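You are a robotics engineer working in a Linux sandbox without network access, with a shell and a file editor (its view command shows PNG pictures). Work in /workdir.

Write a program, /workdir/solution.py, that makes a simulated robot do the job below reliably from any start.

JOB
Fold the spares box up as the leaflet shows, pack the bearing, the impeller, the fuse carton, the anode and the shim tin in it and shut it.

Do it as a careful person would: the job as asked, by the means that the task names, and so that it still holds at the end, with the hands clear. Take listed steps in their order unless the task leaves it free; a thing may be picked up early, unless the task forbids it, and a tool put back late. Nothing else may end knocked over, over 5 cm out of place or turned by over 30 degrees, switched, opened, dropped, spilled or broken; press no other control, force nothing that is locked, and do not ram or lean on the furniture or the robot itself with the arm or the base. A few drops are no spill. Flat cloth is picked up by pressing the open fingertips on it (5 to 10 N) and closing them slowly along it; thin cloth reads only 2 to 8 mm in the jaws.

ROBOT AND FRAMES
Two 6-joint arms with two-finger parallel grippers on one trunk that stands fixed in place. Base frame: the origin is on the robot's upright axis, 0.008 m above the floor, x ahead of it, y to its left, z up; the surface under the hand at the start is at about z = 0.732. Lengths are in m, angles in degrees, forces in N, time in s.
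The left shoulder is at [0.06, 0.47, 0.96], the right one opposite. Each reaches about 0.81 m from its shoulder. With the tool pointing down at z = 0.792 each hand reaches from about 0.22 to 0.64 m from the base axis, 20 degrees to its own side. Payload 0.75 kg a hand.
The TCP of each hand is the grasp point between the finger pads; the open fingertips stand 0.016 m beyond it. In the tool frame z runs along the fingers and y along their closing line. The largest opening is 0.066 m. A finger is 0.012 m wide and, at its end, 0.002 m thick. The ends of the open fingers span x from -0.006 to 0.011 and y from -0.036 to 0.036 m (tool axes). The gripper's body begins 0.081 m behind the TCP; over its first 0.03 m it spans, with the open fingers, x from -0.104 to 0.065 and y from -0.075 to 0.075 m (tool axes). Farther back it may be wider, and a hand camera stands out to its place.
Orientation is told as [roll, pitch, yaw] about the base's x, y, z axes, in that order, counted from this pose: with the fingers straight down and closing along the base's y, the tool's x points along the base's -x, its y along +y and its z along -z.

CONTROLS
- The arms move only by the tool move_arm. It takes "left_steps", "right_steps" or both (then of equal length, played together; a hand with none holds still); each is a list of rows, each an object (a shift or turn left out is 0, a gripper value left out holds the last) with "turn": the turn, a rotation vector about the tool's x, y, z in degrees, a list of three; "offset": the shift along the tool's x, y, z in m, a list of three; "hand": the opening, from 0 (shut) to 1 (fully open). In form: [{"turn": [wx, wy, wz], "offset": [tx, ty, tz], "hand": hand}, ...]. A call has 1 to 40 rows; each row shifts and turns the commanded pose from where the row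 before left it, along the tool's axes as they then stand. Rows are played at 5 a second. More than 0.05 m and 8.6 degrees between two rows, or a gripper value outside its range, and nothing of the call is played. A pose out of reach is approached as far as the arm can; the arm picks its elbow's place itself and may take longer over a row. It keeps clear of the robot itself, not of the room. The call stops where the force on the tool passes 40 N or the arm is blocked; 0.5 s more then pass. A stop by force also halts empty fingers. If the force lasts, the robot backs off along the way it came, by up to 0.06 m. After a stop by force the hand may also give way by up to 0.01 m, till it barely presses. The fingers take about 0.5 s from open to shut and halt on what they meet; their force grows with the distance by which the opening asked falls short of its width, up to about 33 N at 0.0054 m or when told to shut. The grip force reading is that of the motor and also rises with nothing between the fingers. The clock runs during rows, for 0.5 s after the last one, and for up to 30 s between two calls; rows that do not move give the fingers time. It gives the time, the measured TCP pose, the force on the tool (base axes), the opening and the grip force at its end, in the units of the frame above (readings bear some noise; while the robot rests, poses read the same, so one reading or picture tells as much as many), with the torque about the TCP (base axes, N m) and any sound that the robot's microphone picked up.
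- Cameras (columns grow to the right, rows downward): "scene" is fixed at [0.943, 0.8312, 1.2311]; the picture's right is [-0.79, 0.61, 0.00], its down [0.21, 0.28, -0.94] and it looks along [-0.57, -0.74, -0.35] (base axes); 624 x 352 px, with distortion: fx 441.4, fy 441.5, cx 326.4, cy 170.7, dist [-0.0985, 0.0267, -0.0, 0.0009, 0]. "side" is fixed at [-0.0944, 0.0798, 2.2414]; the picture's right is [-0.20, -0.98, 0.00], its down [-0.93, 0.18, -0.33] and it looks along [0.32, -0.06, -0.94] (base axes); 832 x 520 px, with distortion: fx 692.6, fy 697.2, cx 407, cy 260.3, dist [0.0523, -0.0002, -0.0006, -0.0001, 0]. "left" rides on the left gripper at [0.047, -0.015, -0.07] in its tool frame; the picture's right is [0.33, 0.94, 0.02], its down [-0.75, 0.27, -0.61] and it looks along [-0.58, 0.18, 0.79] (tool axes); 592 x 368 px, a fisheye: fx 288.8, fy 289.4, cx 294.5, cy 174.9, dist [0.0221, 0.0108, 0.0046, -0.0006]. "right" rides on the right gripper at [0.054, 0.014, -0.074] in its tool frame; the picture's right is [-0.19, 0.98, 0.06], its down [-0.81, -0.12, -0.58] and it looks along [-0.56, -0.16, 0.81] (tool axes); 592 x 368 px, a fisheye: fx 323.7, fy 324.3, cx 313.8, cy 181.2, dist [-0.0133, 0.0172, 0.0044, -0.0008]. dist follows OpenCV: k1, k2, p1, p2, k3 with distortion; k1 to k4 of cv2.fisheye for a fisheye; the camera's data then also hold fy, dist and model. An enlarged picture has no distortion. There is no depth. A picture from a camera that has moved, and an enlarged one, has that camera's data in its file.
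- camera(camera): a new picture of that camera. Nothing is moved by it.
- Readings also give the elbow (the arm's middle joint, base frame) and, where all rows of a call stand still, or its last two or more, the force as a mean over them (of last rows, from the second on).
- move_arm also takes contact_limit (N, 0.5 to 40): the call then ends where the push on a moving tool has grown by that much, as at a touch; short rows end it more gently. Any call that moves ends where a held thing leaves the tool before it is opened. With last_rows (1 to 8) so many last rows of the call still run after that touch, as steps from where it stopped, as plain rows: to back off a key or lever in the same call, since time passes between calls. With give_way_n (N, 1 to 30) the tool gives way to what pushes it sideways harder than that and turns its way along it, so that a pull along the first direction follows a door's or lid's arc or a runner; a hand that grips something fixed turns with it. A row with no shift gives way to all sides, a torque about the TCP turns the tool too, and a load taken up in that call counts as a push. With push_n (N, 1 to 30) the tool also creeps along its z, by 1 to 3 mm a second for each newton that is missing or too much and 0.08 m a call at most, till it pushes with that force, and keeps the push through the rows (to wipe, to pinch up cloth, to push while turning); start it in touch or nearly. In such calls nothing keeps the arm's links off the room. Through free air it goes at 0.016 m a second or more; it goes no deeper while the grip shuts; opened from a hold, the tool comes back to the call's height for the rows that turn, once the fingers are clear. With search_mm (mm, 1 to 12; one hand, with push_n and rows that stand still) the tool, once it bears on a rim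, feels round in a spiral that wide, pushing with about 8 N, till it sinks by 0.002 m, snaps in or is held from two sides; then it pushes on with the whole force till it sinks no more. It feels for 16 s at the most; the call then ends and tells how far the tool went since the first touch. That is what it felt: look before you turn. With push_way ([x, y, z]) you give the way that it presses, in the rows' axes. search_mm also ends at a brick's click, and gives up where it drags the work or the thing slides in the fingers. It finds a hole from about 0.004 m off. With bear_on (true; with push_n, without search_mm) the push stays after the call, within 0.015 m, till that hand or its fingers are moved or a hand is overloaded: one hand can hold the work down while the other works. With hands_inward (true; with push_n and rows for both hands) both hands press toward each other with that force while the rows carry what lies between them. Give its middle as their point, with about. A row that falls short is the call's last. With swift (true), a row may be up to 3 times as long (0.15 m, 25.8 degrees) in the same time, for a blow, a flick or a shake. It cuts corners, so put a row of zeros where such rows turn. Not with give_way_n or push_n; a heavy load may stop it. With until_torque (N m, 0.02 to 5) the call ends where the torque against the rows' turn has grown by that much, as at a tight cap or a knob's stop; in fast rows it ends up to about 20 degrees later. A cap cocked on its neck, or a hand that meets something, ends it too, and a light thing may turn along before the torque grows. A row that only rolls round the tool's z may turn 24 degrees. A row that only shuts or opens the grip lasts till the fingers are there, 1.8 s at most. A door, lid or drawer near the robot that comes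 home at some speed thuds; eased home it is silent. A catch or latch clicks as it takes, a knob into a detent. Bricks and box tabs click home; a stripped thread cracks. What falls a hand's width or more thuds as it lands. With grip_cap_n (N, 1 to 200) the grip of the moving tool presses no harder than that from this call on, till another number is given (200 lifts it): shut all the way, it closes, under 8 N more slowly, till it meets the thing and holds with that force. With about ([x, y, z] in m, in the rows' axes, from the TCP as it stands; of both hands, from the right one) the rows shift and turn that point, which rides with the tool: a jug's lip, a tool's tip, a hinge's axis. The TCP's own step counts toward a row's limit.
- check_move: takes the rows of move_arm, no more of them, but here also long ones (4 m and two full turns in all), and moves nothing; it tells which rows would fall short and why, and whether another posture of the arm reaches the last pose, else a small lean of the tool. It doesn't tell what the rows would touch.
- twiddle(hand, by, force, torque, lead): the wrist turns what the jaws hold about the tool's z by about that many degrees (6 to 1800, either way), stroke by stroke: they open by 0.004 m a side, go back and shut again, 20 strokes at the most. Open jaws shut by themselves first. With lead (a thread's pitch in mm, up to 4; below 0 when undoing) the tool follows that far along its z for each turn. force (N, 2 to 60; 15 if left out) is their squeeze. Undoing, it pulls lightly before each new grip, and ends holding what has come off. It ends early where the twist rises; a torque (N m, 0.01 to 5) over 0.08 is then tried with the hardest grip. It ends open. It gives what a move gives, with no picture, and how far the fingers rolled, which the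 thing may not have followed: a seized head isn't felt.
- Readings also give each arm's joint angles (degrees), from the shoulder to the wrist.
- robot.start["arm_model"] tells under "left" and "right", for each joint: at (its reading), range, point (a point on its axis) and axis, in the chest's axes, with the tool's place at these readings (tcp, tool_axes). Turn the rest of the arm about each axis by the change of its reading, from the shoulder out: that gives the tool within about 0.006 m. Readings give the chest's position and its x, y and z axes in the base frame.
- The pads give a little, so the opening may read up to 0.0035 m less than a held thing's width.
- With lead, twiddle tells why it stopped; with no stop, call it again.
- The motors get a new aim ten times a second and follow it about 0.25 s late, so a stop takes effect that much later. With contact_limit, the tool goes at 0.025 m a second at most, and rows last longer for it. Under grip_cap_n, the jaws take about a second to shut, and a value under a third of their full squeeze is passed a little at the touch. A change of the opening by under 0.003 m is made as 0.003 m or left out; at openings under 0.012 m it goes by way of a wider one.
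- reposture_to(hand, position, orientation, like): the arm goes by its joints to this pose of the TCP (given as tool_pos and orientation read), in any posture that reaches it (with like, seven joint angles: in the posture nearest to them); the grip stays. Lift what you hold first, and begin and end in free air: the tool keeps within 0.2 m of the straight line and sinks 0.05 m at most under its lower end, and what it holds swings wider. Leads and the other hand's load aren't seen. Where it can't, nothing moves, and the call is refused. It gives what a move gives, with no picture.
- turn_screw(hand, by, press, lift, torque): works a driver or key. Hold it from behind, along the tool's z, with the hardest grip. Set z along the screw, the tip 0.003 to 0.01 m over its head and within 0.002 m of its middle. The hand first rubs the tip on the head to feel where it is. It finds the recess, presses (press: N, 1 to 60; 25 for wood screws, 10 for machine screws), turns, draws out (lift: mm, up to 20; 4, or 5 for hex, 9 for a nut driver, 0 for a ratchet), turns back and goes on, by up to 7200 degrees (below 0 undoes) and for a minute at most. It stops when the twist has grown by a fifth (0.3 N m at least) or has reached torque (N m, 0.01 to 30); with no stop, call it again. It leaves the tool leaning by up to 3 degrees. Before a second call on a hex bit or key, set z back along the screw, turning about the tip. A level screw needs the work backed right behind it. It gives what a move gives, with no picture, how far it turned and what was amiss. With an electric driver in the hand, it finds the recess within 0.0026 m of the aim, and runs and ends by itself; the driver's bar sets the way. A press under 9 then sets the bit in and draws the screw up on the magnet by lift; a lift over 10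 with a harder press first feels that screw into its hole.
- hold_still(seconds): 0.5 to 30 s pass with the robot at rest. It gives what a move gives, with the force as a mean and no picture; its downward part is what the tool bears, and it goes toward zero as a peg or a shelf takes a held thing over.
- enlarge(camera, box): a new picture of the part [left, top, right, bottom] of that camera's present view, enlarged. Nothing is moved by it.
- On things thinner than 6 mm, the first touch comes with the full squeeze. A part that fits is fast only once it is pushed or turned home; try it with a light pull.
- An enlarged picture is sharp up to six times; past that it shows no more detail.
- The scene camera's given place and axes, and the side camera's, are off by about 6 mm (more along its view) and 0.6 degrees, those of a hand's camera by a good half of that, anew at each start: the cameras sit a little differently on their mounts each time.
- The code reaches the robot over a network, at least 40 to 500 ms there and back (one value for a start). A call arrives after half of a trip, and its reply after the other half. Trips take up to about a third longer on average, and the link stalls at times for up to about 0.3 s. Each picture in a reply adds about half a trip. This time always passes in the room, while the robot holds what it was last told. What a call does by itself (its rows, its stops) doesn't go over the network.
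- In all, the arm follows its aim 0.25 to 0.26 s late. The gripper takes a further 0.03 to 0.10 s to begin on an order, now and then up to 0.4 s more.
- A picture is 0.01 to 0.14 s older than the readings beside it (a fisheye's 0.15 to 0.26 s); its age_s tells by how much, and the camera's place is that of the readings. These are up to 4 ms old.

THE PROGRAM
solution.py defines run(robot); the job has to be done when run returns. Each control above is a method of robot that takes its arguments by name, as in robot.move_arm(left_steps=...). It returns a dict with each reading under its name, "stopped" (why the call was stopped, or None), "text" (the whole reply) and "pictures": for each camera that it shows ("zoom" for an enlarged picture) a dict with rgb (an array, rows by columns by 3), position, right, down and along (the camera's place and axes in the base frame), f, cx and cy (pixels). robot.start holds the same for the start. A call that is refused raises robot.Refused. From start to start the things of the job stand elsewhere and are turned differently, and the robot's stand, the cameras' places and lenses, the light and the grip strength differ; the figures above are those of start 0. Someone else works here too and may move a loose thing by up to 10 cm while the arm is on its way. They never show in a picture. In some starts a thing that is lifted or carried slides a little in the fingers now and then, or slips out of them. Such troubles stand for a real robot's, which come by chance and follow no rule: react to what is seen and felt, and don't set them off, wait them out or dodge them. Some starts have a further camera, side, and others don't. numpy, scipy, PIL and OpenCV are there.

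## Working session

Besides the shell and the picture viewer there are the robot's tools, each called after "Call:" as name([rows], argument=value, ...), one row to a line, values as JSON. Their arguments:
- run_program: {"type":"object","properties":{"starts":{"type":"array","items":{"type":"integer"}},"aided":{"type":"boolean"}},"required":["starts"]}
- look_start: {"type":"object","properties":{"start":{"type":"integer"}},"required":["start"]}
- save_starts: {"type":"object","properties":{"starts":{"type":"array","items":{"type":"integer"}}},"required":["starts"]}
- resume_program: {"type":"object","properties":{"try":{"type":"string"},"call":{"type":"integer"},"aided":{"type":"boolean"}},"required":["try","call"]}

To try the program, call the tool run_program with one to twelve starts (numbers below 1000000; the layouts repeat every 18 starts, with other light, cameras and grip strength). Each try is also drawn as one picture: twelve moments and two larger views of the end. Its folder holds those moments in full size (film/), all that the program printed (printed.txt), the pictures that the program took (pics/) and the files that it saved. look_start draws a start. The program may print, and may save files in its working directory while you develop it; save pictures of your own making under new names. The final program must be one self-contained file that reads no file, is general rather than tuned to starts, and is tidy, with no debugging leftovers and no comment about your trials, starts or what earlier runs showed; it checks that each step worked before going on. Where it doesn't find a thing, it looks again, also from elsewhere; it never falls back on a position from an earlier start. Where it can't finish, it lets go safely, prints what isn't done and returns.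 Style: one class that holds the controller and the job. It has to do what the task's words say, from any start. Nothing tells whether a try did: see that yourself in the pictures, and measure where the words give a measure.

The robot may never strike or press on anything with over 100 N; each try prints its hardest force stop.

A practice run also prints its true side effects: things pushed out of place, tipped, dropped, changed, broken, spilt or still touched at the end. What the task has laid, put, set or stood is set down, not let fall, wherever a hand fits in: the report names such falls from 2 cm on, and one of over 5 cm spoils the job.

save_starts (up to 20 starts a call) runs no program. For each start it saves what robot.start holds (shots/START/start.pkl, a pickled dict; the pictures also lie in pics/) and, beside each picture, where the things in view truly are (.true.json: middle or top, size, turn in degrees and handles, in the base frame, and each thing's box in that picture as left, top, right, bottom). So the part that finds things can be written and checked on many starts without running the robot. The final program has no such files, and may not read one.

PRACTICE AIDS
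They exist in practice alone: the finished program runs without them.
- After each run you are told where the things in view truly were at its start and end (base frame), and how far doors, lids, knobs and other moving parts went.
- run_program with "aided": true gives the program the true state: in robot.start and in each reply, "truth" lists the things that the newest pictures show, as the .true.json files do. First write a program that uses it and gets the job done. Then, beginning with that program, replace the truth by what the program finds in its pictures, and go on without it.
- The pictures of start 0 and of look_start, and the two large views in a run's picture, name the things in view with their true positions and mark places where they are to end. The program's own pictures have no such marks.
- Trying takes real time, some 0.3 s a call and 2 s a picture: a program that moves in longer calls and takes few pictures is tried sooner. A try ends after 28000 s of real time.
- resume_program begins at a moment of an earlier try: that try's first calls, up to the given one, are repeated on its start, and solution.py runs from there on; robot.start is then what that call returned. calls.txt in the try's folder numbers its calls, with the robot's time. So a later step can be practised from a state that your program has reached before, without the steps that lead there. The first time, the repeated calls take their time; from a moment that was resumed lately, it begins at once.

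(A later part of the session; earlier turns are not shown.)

```bash
cd /workdir && wc -l src/*.py && cat src/e_job.py
```

```text
   384 src/a_head.py
   287 src/a_strokes.py
   241 src/b_motion.py
   243 src/c_see.py
   149 src/d_look.py
   563 src/e_job.py
  1867 total
    # ------------------------------------------------------------ placing the box

    def gaps(self, boxes, points=None):
        """Distance of points, or else of the loose spares' middles, from the footprint of the box at these places."""
        if points is None:
            points = np.reshape([place[:3, 3] for place in self.spares.values()], (-1, 3))
        outline = np.vstack(prisms(np.eye(4), self.angles))[:, :2]
        return beyond(apply(inv(boxes), points)[..., :2], outline.min(0) + 15, outline.max(0) - 15) - 15

    def passing_gaps(self, boxes, points=None):
        """The least such distance while the box is on its way to these places."""
        move = inv(self.box) @ boxes
        stages = [self.box @ at(share * move[..., 0, 3], share * move[..., 1, 3]) @ rz(share * yaw(move))
                  for share in (.25, .5, .75, 1)]
        return self.gaps(self.off_leaflet(np.array(stages)), points).min(0)

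    def overlaps(self, boxes):
        """How deeply the box would run into each spare on its way to these places."""
        return np.maximum(np.minimum(self.gaps(self.box), 20) - self.passing_gaps(boxes), 0)

    def off_leaflet(self, boxes):
        """These places of the box, drawn back by as much as it would touch the leaflet."""
        x, y, z = np.moveaxis(apply(inv(self.leaflet) @ boxes, stretches(np.eye(4), self.angles)[::5, 0]), -1, 0)
        into = (x + 7 - z * sin(LEAFLET_LEAN) / cos(LEAFLET_LEAN)) * (np.abs(y) < LEAFLET_SIZE[0] / 2 + 12)
        return self.leaflet @ at(-into.max(-1).clip(0)) @ inv(self.leaflet) @ boxes

    def route(self, move):
        """Stages of a move of the box that pass the leaflet."""
        stages = np.array([from_vector(share * to_vector(move)) for share in np.linspace(.1, 1, 10)])
        return inv(self.box) @ self.off_leaflet(self.box @ stages)

    def stroke_costs(self, boxes, stage):
        """How badly the strokes of a stage lack room with the box at each place."""
        merits = np.array([np.max([self.merits(hand, paths[:, ::1 + paths.shape[1] // 19], boxes, opening).max(-1)
                                   for hand, paths in choices.items()], 0) for opening, choices in STAGES[stage]])
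        return (np.maximum(10 - merits, 0) ** 2 + 6 * np.maximum(-merits, 0) ** 2).sum(0)

    def place_costs(self, boxes, stage, gap):
        """How badly the strokes and the box itself lack room with the box at each place."""
        points = apply(boxes, stretches(np.eye(4), self.angles)[::7, 0])
        margin = np.minimum(beyond(points, PLATE[0] + (0, 0, 765), PLATE[1]), points[..., 0] - 105)
        corners = apply(inv(self.leaflet) @ boxes, PIECES[0][1])
        return (self.stroke_costs(boxes, stage) + .2 * norm(to_vector(inv(self.box) @ boxes))
                + 3 * np.maximum(8 - margin.min(-1), 0) ** 2
                + (.2 * np.maximum(gap - self.gaps(boxes), 0) ** 2 + 2 * self.overlaps(boxes) ** 2).sum(-1)
                + np.maximum(self.table[0, 0] + 15 - corners[..., 0].min(-1), 0) ** 2)

    def best_place(self, stage, gap):
        """The best place for the box at this stage, with an eye on the next ones, and its cost; None if it may stay."""
        boxes, totals = self.box[None], np.array([np.inf])
        here = self.place_costs(self.box, stage, gap)
        for spread in (1.2, .8, .6, .4, .25, .15, .1) if here > 110 else ():
            x, y, angle = self.random.normal(0, spread * np.array([[35], [70], [14 * (self.angles["far side"] > 50)]]), (3, 80))
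            more = self.off_leaflet(at(x, y) @ self.random.choice(boxes[totals.argsort()[:5]], 80) @ rz(angle))
            ahead = sum(25 * np.log1p(self.stroke_costs(more, later) / 100)
                        for later in list(STAGES)[list(STAGES).index(stage) + 1:][:3])
            boxes, totals = np.r_[boxes, more], np.r_[totals, self.place_costs(more, stage, gap) + ahead]
        there = self.place_costs(boxes[totals.argmin()], stage, gap)
        return (boxes[totals.argmin()], there) if there < .8 * here - 80 else (None, here)

    def set_aside(self, name, box):
        """Move a spare to where the box does not meet it on its way to that place."""
        spots = self.leaflet @ at(*np.mgrid[-320:220:20, -460:560:20].reshape(2, -1), -1.5)
        places = spots[:, :3, 3]
        others = [norm(places - place[:3, 3]) - 15 for other, place in self.spares.items() if other != name]
        room = np.min([self.gaps(self.box, places), self.passing_gaps(box, places), self.scene_distance(places), *others], 0)
        reach = norm((places - SHOULDER[LEFT if (inv(self.box) @ self.spares[name])[1, 3] > 0 else RIGHT])[:, :2])
        merits = (np.interp(room, [-200, 60, 150], [-200, 60, 90]) - np.interp(reach, [200, 290, 470, 620, 680], [99, 0, 0, 25, 99])
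                  - 999 * (~self.on_top(places, 55) | (places[:, 0] < 250)))
        self.transfer(name, inv(self.box) @ spots[np.argsort(-merits)[:3]])

    def make_room(self, stage, gap=35):
        """Shift the box to where the strokes of a stage can be made, `gap` from the spares, or move those out of its way."""
        moved = []
        for _ in range(4):
            box, cost = self.best_place(stage, gap)
            if cost > 500 and stage != "lid" and not moved:
                spares, self.spares = self.spares, {}
                goal, goal_cost = self.best_place(stage, gap)
                self.spares, goal = spares, self.box if goal is None else goal
                if goal_cost < cost - 350:
                    self.let_go()
                    moved = list(compress(spares, (self.gaps(goal) < 55) | (self.overlaps(goal) > 0)))
                    for name in moved:
                        self.set_aside(name, goal)
                    continue
            if box is None:
                return
            (self.carry if self.angles["far side"] > 50 else self.drag)(inv(self.box) @ box)

    def fetch_blank(self):
        """Find the blank; one that lies far to a side is drawn within easy reach of both arms and surveyed again."""
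        self.survey()
        if abs(self.box[1, 3] + 60) > 260:
            self.make_room("far side")
            self.survey()

    def drag(self, move):
        """Slide the flat blank under two fingertips, set ahead of its middle so that it does not turn."""
        self.let_go()
        way = unit(move[:3, 3])
        paths = at(*45 * way) @ holding((0,), (55,), (0, -15, 15, -30, 30), (-90, 90))
        hand, path = self.choose_hand(np.concatenate([paths, at(*9 * way) @ move @ paths[:, -1:]], 1))
        self.hold(hand, path[None, :-1], 10)
        self.go(hand, at(*9 * way) @ self.route(move) @ self.aimed(hand), step=6)
        self.box = self.box @ move
        self.rise(hand, 75)
        self.look(hand)

    def carry(self, move):
        """Lift the box a little by its front wall, or by a side before that is made, and set it down elsewhere."""
        self.let_go()
        if self.angles["inner wall"] > 80:
            hand, on, lift = RIGHT, self.take_wall(move), at(z=12)
        else:
            paths = side_grip((20, -20, 35, -35), (45, 0), [g for g in SIDES if self.angles[SIDES[g] + " side"] > 50])
            hand, path = self.choose_hand(np.concatenate([paths, move @ paths[:, -1:]], 1))
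            on, lift = path[2], at(z=7)
            self.travel(hand, path[0])
            self.go(hand, path[1:3])
            self.take_sheet(hand)
        self.park(OTHER[hand])
        self.go(hand, [lift @ on, *(lift @ self.route(move) @ on), move @ on], step=8)
        self.box = self.box @ move
        self.grip(hand, 50)
        self.rise(hand, 75)
        self.look(hand)

    def hold(self, hand, paths, force=22):
        """Pin the box down with both open fingertips, unless that hand is doing so."""
        if self.trim[hand] and hand not in self.adrift:
            return
        self.rise(hand, 75)
        path = self.choose(hand, paths)
        self.travel(hand, path[0])
        self.go(hand, path[1:], step=20)
        landed = self.reached(hand)
        self.press(hand, force)
        self.box = self.box @ at(*.8 * (self.reached(hand) - landed)[:2, 3])

    def take_wall(self, move=np.eye(4)):
        """The right hand grips the finished front wall so that it can make that move with it."""
        above, on, _ = self.choose(RIGHT, np.concatenate([wall_grip(), move @ wall_grip()[:, 1:]], 1), 30)
        self.travel(RIGHT, above, 30)
        self.go(RIGHT, on, step=15)
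        require(5 < self.grip(RIGHT, 0) < 14, "the front wall is not in the jaws")
        return on

    def take_sheet(self, hand=LEFT):
        require(.8 < self.grip(hand, 0) < 6, "the card is not in the jaws")

    def feel_height(self, hand, path, expected):
        """Come down by the first three poses till the fingertips touch; gives the others, shifted by what was felt."""
        self.go(hand, path[1:3], step=15)
        self.press(hand, 7)
        self.set_press(hand, 0)
        return at(z=np.clip(self.reached(hand)[2, 3] - expected, -5, 5)) @ path[3:]

    # ------------------------------------------------------------ folding

    def load_offset(self, hand, panel, force):
        """How far toward a panel's edge, from the middle between the fingertips, the hand bears on what is under it."""
        along = (self.box @ CREASE[panel])[:3, 1]
        return -1000 * along @ self.reply[hand + "_wrist_torque"] / force

    def lift_edge(self, hand, panel, upright, limits):
        """One straddle; first the hand rolls a step toward its inner fingertip for each limit that the load lies beyond."""
        poses, openings = straddle_stroke(panel, upright, -3.8)
        self.travel(hand, poses[0])
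        self.go(hand, poses[1:3], step=15)
        self.press(hand, 26)
        for roll, limit in zip((-3.1, -2.4, -1.7), limits):
            if self.load_offset(hand, panel, 26) < limit:
                break
            poses, openings = straddle_stroke(panel, upright, roll)
            self.go(hand, poses[2])
        self.go(hand, poses[3], openings[3], grip_cap_n=12)
        caught = self.grip(hand, openings[3], 12) > 55
        if caught:
            self.go(hand, poses[4:-5], openings[4:-5])
        self.set_press(hand, 4)
        self.grip(hand, self.opening(hand) + 6, 12)
        if caught:
            self.go(hand, poses[-5:], openings[-5:])
        self.rise(hand, 75, JAWS)

    def prise(self, panel, least):
        """Lift a flat panel far enough that its edge stays off the top."""
        self.let_go()
        for limits in 2 * [(0, 18), (0, 0), (0,), (0, 18, 18)]:
            if self.angles[panel] > least:
                return
            hand, path = self.choose_hand(straddle(panel))
            try:
                self.lift_edge(hand, panel, path[0], limits)
            except RuntimeError as trouble:
                self.report(trouble)
                self.let_go()
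            self.look(hand, {panel: 14})
        require(self.angles[panel] > least, f"the {panel} does not come off the top")

    def fold_side(self, g):
        side = SIDES[g] + " side"
        if self.angles[side] > 68:
            return
        self.make_room(side)
        self.prise(side, 7)
        sweeps = {hand: side_sweep(g, end, self.angles[side]) for hand, end in ENDS.items()}
        hand = max(ENDS, key=lambda each: self.merits(each, sweeps[each], self.box).max())
        self.hold(OTHER[hand], side_pin(g, -ENDS[hand]))
        path = self.choose(hand, sweeps[hand])
        self.travel(hand, path[0])
        path = self.feel_height(hand, path, 0)
        self.go(hand, path[:-6], step=8, grip_cap_n=200)
        with suppress(RuntimeError):  # the ears may stop the last of the stroke
            self.go(hand, path[-6:-4], step=5)
            self.call("hold_still", seconds=1)
        self.go(hand, path[-4:])
        self.let_go()
        self.look(hand, {side: 75, SIDES[g] + " front ear": -8, SIDES[g] + " back ear": -8})
        require(self.angles[side] > 66, f"the {side} has not stayed up")

    def fold_ear(self, g, hand):
        side, ear, end = SIDES[g] + " side", SIDES[g] + (" back ear" if hand == LEFT else " front ear"), ENDS[hand]
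        self.make_room(ear)
        self.hold(OTHER[hand], PINS[OTHER[hand]])
        if self.angles[ear] < 55:
            path = self.choose(hand, ear_sweep(g, end, self.angles[ear]))
            self.travel(hand, path[0])
            self.go(hand, path[1:])
            self.angles[ear] = 65
        path, openings = self.choose(hand, ear_pinch(g, end, self.angles[side]), 45), EAR_PINCH[:, 3]
        self.travel(hand, path[0], openings[0])
        self.go(hand, path[1:], openings[1:], step=15, grip_cap_n=200)
        doubled = 4.5 < self.grip(hand, 0) < 11
        self.grip(hand, 14)
        self.go(hand, [*path[-2:1:-1], at(0, -20 * end) @ path[0]], [*openings[-2:1:-1], openings[0]], step=15)
        self.look(hand, {ear: 92, side: self.angles[side]})
        require(doubled, f"the {ear} was not pressed flat")

    def raise_front_wall(self):
        if self.angles["front wall"] > 28:
            return
        self.make_room("front wall")
        self.prise("wall top", 9)
        self.hold(LEFT, PINS[LEFT])
        path = self.choose(RIGHT, wall_lift(), 40)
        self.travel(RIGHT, path[0], 40)
        self.go(RIGHT, self.feel_height(RIGHT, path, 0), step=9, grip_cap_n=200)
        self.let_go()
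        self.angles["wall top"] = max(self.angles["wall top"], 17)
        self.look(RIGHT, {"front wall": 40})
        require(self.angles["front wall"] > 28, "the front wall has not stayed up")

    def roll_front_wall(self):
        self.make_room("inner wall")
        path = self.choose(LEFT, side_grip())
        self.travel(LEFT, path[0])
        self.go(LEFT, path[1:])
        self.take_sheet()
        self.press(LEFT, 9)
        path = self.choose(RIGHT, roll_over(self.angles["front wall"], self.angles["wall top"] + self.angles["inner wall"]))
        openings = ROLL_OVER[:, 6] - ROLL_OVER[:, 7]
        self.travel(RIGHT, path[0])
        for rows, force in ((slice(1, 7), 200), (slice(7, 11), 12), (slice(11, 17), 200)):
            self.go(RIGHT, path[rows], openings[rows], step=6, grip_cap_n=force)
        latched = any(self.latch_tabs(path[17:], openings[17:]) for _ in range(7))
        self.angles.update({"front wall": 52, "wall top": 57, "inner wall": 44})
        self.go(RIGHT, path[15], JAWS, grip_cap_n=200)
        self.let_go()
        require(latched, "the inner wall has not stayed down")
        self.angles.update(FRONT_FOLDED)
        self.look(RIGHT, {})

    def latch_tabs(self, path, openings):
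        """Pinch the double wall, then rock it in a light grip so that the tabs drop; tells whether it stays shut."""
        for rows in (slice(0, 2), slice(2, 3), slice(3, None)):
            self.go(RIGHT, path[rows], openings[rows], step=6, grip_cap_n=200)
        require(self.grip(RIGHT, 0) > 6.3, "the inner wall has not come along")
        self.grip(RIGHT, 0, 7)
        self.go(RIGHT, at(0, -78, 10) @ rx([-7, 5, -7, 0]) @ at(0, 78, -14) @ path[-1])
        self.grip(RIGHT, 30)
        return 6 < self.grip(RIGHT, 0, 5) < 13

    def seat_tabs(self):
        self.let_go()
        self.hold(RIGHT, at(z=49) @ holding((0,), (-75,), (0, -12), (-90, 90)), 28)
        height = self.reached(RIGHT)[2, 3]
        self.rise(RIGHT, 110)
        self.look(RIGHT, {})
        require(41 < height < 55, "the front wall was not pressed home")

    def raise_back_wall(self):
        if self.angles["back wall"] > 20:
            return
        self.make_room("back wall")
        self.let_go()
        path = self.choose(LEFT, lid_lift(), 30)
        self.travel(LEFT, path[0])
        on = self.take_wall(tipped(20))
        self.go(RIGHT, tipped(20) @ on)
        try:
            self.go(LEFT, path[1:3], step=20)
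            self.take_sheet()
            self.go(RIGHT, tipped(8) @ on)
            self.go(LEFT, path[3])
        finally:
            self.go(RIGHT, on)
        self.grip(RIGHT, 30)
        self.hold(RIGHT, holding((0,), (35,), (-25, -35), (-90, -70)), 25)
        self.go(LEFT, path[4:-1], step=20)
        self.grip(LEFT, 40)
        self.go(LEFT, path[-1], step=20)
        self.rise(RIGHT, 75)
        self.look(LEFT, {"back wall": 34, "lid": 0, "flap": -9})
        require(self.angles["back wall"] > 20, "the back wall has not stayed up")

    def open_lid(self):
        return lid_frame(self.angles["back wall"], self.angles["lid"])

    def look_at_lid(self, expected):
        self.look(LEFT, {**expected, **{name: self.angles[name] for name in ("back wall", "lid")}})

    def fold_wing(self, g):
        wing = SIDES[g] + " wing"
        self.make_room(wing)
        if self.angles[wing] < 25:
            self.hold(RIGHT, BACK_PIN, 27)
            path = self.choose(LEFT, wing_lift(g, self.open_lid(), self.angles[wing]), 20)
            self.travel(LEFT, path[0], 45)
            self.go(LEFT, path[1], step=20)
            self.take_sheet()
            self.go(LEFT, path[2:-1])
            self.grip(LEFT, 22)
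            self.go(LEFT, path[-1], step=20)
            self.look_at_lid({wing: 40})
        self.hold(RIGHT, BACK_PIN, 27)
        path, openings = self.choose(LEFT, wing_pinch(g, self.open_lid()), 30), WING_PINCH[:, 3]
        self.travel(LEFT, path[0], openings[0])
        self.go(LEFT, path[1], step=20)
        self.go(LEFT, path[2:], openings[2:], step=6, grip_cap_n=200)
        self.grip(LEFT, 0)
        self.grip(LEFT, 16)
        self.go(LEFT, at(*21 * self.open_lid()[:3, 2]) @ path[-1], [JAWS], step=5)
        self.go(LEFT, path[0] @ inv(path[1]) @ self.aimed(LEFT), step=20)
        self.look_at_lid({wing: 94})
        require(self.angles[wing] > 86, f"the {wing} has not stayed in")

    def fold_flap(self):
        self.make_room("flap")
        self.hold(RIGHT, BACK_PIN, 27)
        path = self.choose(LEFT, flap_fold(self.angles["back wall"], self.angles["lid"], self.angles["flap"]), 20)
        self.travel(LEFT, path[0], 45)
        self.go(LEFT, path[1], step=20)
        self.take_sheet()
        self.go(LEFT, path[2:-1])
        self.grip(LEFT, 26)
        self.go(LEFT, path[-1], step=20)
        self.rise(RIGHT, 75)
        self.look_at_lid({"flap": 53})
        require(self.angles["flap"] > 38, "the flap has not stayed in")

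    # ------------------------------------------------------------ packing and shutting

    def plan_transfer(self, name, targets):
        """The merit, hand, width, grasp and last pose with which a spare is best taken to one of these places."""
        (length, width, _, period, _), place = self.shapes[name], self.spares.pop(name)
        above, plans = at(z=np.array([8, 60])), []
        for hand, pitch, span in product(HANDS, PITCHES, {width, length}):
            squares = range(90 * (span > width), 360, period)
            headings, skews, rolls = np.array(list(product(squares, (0, 8, -8, 16, -16), (0, 8, -8, 16, -16)))).T
            starts = inv(self.box) @ place @ grasp(headings + skews, pitch, rolls)
            if self.joint_room(hand, self.postures(hand, self.box @ starts)).max() < -60 and plans:
                continue
            rooms = self.margins(hand, above @ starts[:, None], self.box, min(span + 26, JAWS), off_box=True)
            rooms = np.interp(rooms, [-500, 2, 12, 25], [-1500, 2, 12, 12.2])
            rooms -= .6 * np.abs(rolls) + .6 * np.abs(skews) * (period > 20)
            nearest_first = np.argsort(norm((self.box @ targets)[:, :3, 3] - SHOULDER[hand]))
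            ends = (targets[nearest_first, None] @ grasp(np.arange(0, 360, 15), pitch)).reshape(-1, 4, 4)
            fits = self.margins(hand, above @ ends[:, None], self.box, span + 6, off_box=True)
            fits = np.interp(fits, [-500, -2, 5, 25], [-1500, -3, 7.5, 8]) - 4.5 * (np.arange(len(ends)) // 24)
            merit = rooms.max() + fits.max() - abs(pitch) / 8 - 12 * (span > width)
            plans.append((merit, hand, span, starts[rooms.argmax()], ends[fits.argmax()]))
        self.spares[name] = place
        return max(plans, key=lambda plan: plan[0])

    def follow(self, picture, name, start):
        """The grasp corrected by what a picture shows of the spare, or None if that is no longer there."""
        place, shape = self.spares.pop(name), self.shapes[name]
        if not self.spot([picture], name, place) or self.shapes[name][:3] != shape[:3]:
            return None
        shift, own = inv(place) @ self.spares[name], inv(self.box) @ place
        angle = ((yaw(shift) + shape.period / 2) % shape.period - shape.period / 2) * (shape.period > 20)
        if norm(shift[:3, 3]) > 10 or abs(angle) > 10:
            return None
        return own @ at(*shift[:3, 3]) @ rz(angle) @ inv(own) @ start

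    def approach(self, name, targets):
        """Bring the open jaws just over a spare, following it if it is moved meanwhile; gives the plan that then holds."""
        place = self.box
        for _ in range(5):
            require(name in self.spares or self.seek([name], place), f"the {name} is not to be seen")
            _, hand, span, start, end = self.plan_transfer(name, targets)
            self.park(OTHER[hand])
            self.travel(hand, at(z=12) @ start @ at(z=70))
            place, picture = self.spares[name], self.label(self.snap(hand))
            for other, known in self.spares.items():
                if other != name and norm((known - place)[:2, 3]) < 180:
                    self.spot([picture], other, known)
            start = self.follow(picture, name, start)
            if start is not None:
                self.go(hand, at(z=self.shapes[name].height + 6) @ start, min(span + 26, JAWS), step=20, grip_cap_n=200)
                start = self.follow(self.label(self.snap(hand)), name, start)
            if start is not None:
                return hand, span, start, end
            self.rise(hand, 75)
        raise RuntimeError(f"the {name} does not stay in sight")

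    def transfer(self, name, targets):
        """Pick a spare up and set it down at one of these places of the box frame; gives the hand that did it."""
        hand, span, start, end = self.approach(name, targets)
        start = at(*(self.aimed(hand) - self.reached(hand))[:2, 3]) @ start
        del self.spares[name]
        try:
            self.go(hand, start)
            self.go(hand, at(z=np.clip((start - self.reached(hand))[2, 3], -8, 0)) @ start)
            width = self.grip(hand, 0, SQUEEZE[name])
            require(span - 16 < width < span + 9, f"the {name} is not in the jaws")
            self.load = name
            self.go(hand, at(z=32) @ start)
            self.travel(hand, at(z=72) @ end, None)
            self.go(hand, [at(z=12) @ end, at(z=-2) @ end])
            require(self.opening(hand) > width - 12, f"the {name} has slipped out")
        except RuntimeError:
            self.upset.add(name)
            self.let_go()
            self.seek([name], self.box @ self.aimed(hand))
            raise
        self.load = None
        self.grip(hand, self.opening(hand) + 9)
        self.go(hand, [end @ at(z=12), at(z=65) @ end], step=20)
        self.spares[name] = at(*(self.box @ end @ at(z=7))[:2, 3], self.box[2, 3])
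        return hand

    def pack(self, name):
        self.let_go()
        if not self.packed or self.gaps(self.box).min(initial=99) < 45:
            self.make_room("lid", gap=75)
        slots = SLOTS[:-1] if SPARES[name][0].length > 54 else SLOTS  # the middle is too tight for a long spare
        free = [slot for slot in slots if all(norm((slot - other)[:2, 3]) > 45 for other in self.packed.values())]
        hand = self.transfer(name, np.array(free or [SLOTS[-1]]))
        if not self.spot(self.look(hand), name, self.spares[name]):
            self.seek([name], self.box)
        place = inv(self.box) @ self.spares[name]
        require((np.abs(place[:2, 3]) < (85, 70)).all(), f"the {name} is not in the box")
        self.packed[name] = place
        del self.spares[name]

    def shut(self):
        if self.angles["back wall"] + self.angles["lid"] < 168:
            self.make_room("lid")
            self.seat_tabs()  # carrying the box by its front wall draws them up a little
            self.tip_lid()
            self.tuck_flap()
        above, on = self.choose(RIGHT, LID_PAT)
        self.travel(RIGHT, above)
        self.go(RIGHT, on)
        self.rise(RIGHT, 110)
        self.look(RIGHT, SHUT)
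        require(self.angles["back wall"] + self.angles["lid"] > 174, "the lid has not stayed down")

    def tip_lid(self):
        """The left hand brings the lid over the box and stays there, while the right one keeps the box from sliding."""
        push, back = self.choose(LEFT, lid_push(), 30), self.choose(RIGHT, BACKSTOP)
        self.travel(RIGHT, back[0])
        self.go(RIGHT, back[1])
        self.travel(LEFT, at(0, 60, 10) @ push[0], 0)
        self.angles.update(AJAR)
        self.go(LEFT, push, np.interp(LID_PUSH[:, 0], [30, 70], [0, JAWS]), grip_cap_n=200)
        self.go(RIGHT, back[0], step=20)

    def tuck_flap(self):
        tuck, openings = flap_tuck()
        self.busy, self.angles["back wall"] = LEFT, 90
        try:
            self.look(RIGHT, {"flap": self.angles["flap"], "lid": 58})
            require(self.angles["back wall"] + self.angles["lid"] > 130, "the lid has not come over")
            tuck = self.choose(RIGHT, tuck, 45)
            self.travel(RIGHT, tuck[0], openings[0])
            self.go(RIGHT, tuck[1:6], openings[1:6], step=5, grip_cap_n=200)
            self.go(LEFT, at(0, 4) @ self.aimed(LEFT))  # the back wall leans back, so the flap clears the front one
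            self.go(RIGHT, tuck[6:], openings[6:], step=5)
        finally:
            self.busy = None
            self.angles.update(AJAR)
            self.go(LEFT, at(0, [20, 110], [40, 70]) @ self.aimed(LEFT))
        self.rise(RIGHT, 110)
        self.look(RIGHT, SHUT)
        require(self.angles["back wall"] + self.angles["lid"] > 168, "the flap has not gone in")

    # ------------------------------------------------------------ the job

    def let_go(self):
        """Set down a spare that is held, open both hands and take them out of the box."""
        self.busy, load, self.load = None, self.load, None
        for hand in HANDS:
            self.set_press(hand, 0)
            if load and 15 < self.opening(hand) < 60:
                with suppress(RuntimeError):
                    self.go(hand, at(z=5 - self.aimed(hand)[2, 3]) @ self.aimed(hand), contact_limit=18)
            if load or self.opening(hand) < 22 or self.reply[hand + "_grip_force"] > 2:
                self.grip(hand, self.opening(hand) + 24)
            self.rise(hand, 75)

    def steps(self):
        """What is to be done, the panels that it may move, and how."""
        def both(task, panels, step, *hand):
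            return [(task.format(name), [panel.format(name) for panel in panels], step, g, *hand)
                    for g, name in SIDES.items()]

        front, lid = ["front wall", "wall top", "inner wall", "far side", "near side"], ["back wall", "lid"]
        return [("find the blank", None, self.fetch_blank),
                *both("fold up the {} side", ["{} side", "{} front ear", "{} back ear"], self.fold_side),
                *both("fold in the {} front ear", ["{} front ear", "{} side"], self.fold_ear, RIGHT),
                ("raise the front wall", front[:2], self.raise_front_wall),
                ("roll the front wall over", front, self.roll_front_wall), ("seat the tabs", [], self.seat_tabs),
                *both("fold in the {} back ear", ["{} back ear"], self.fold_ear, LEFT),
                ("raise the back wall", [*lid, "flap"], self.raise_back_wall),
                *both("fold in the {} wing", ["{} wing", *lid], self.fold_wing),
                ("fold in the flap", ["flap", *lid], self.fold_flap),
                *[("pack the " + name, [], self.pack, name) for name in SPARES],
                ("shut the lid", ["lid", "back wall", "flap"], self.shut)]

    def attempt(self, panels, step, *arguments):
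        """Try a step a few times, looking at the box anew after each failure."""
        self.loose = panels or []
        for retry in range(5):
            try:
                if retry:
                    self.let_go()
                if retry and panels is not None:
                    self.look(LEFT if "lid" in panels else RIGHT)
                step(*arguments)
                return True
            except (RuntimeError, self.robot.Refused) as trouble:
                self.report(trouble)
        return False

    def report(self, trouble):
        print("Trouble:", trouble)

    def work(self):
        steps = self.steps()
        while steps and self.attempt(*steps[0][1:]):
            steps.pop(0)
        for action in (self.let_go, lambda: self.park(RIGHT), lambda: self.park(LEFT)):
            self.attempt(None, action)
        print("Not done: " + "; ".join(step[0] for step in steps) if steps else "The box is packed and shut.")


def run(robot):
    SparesBox(robot).work()
```

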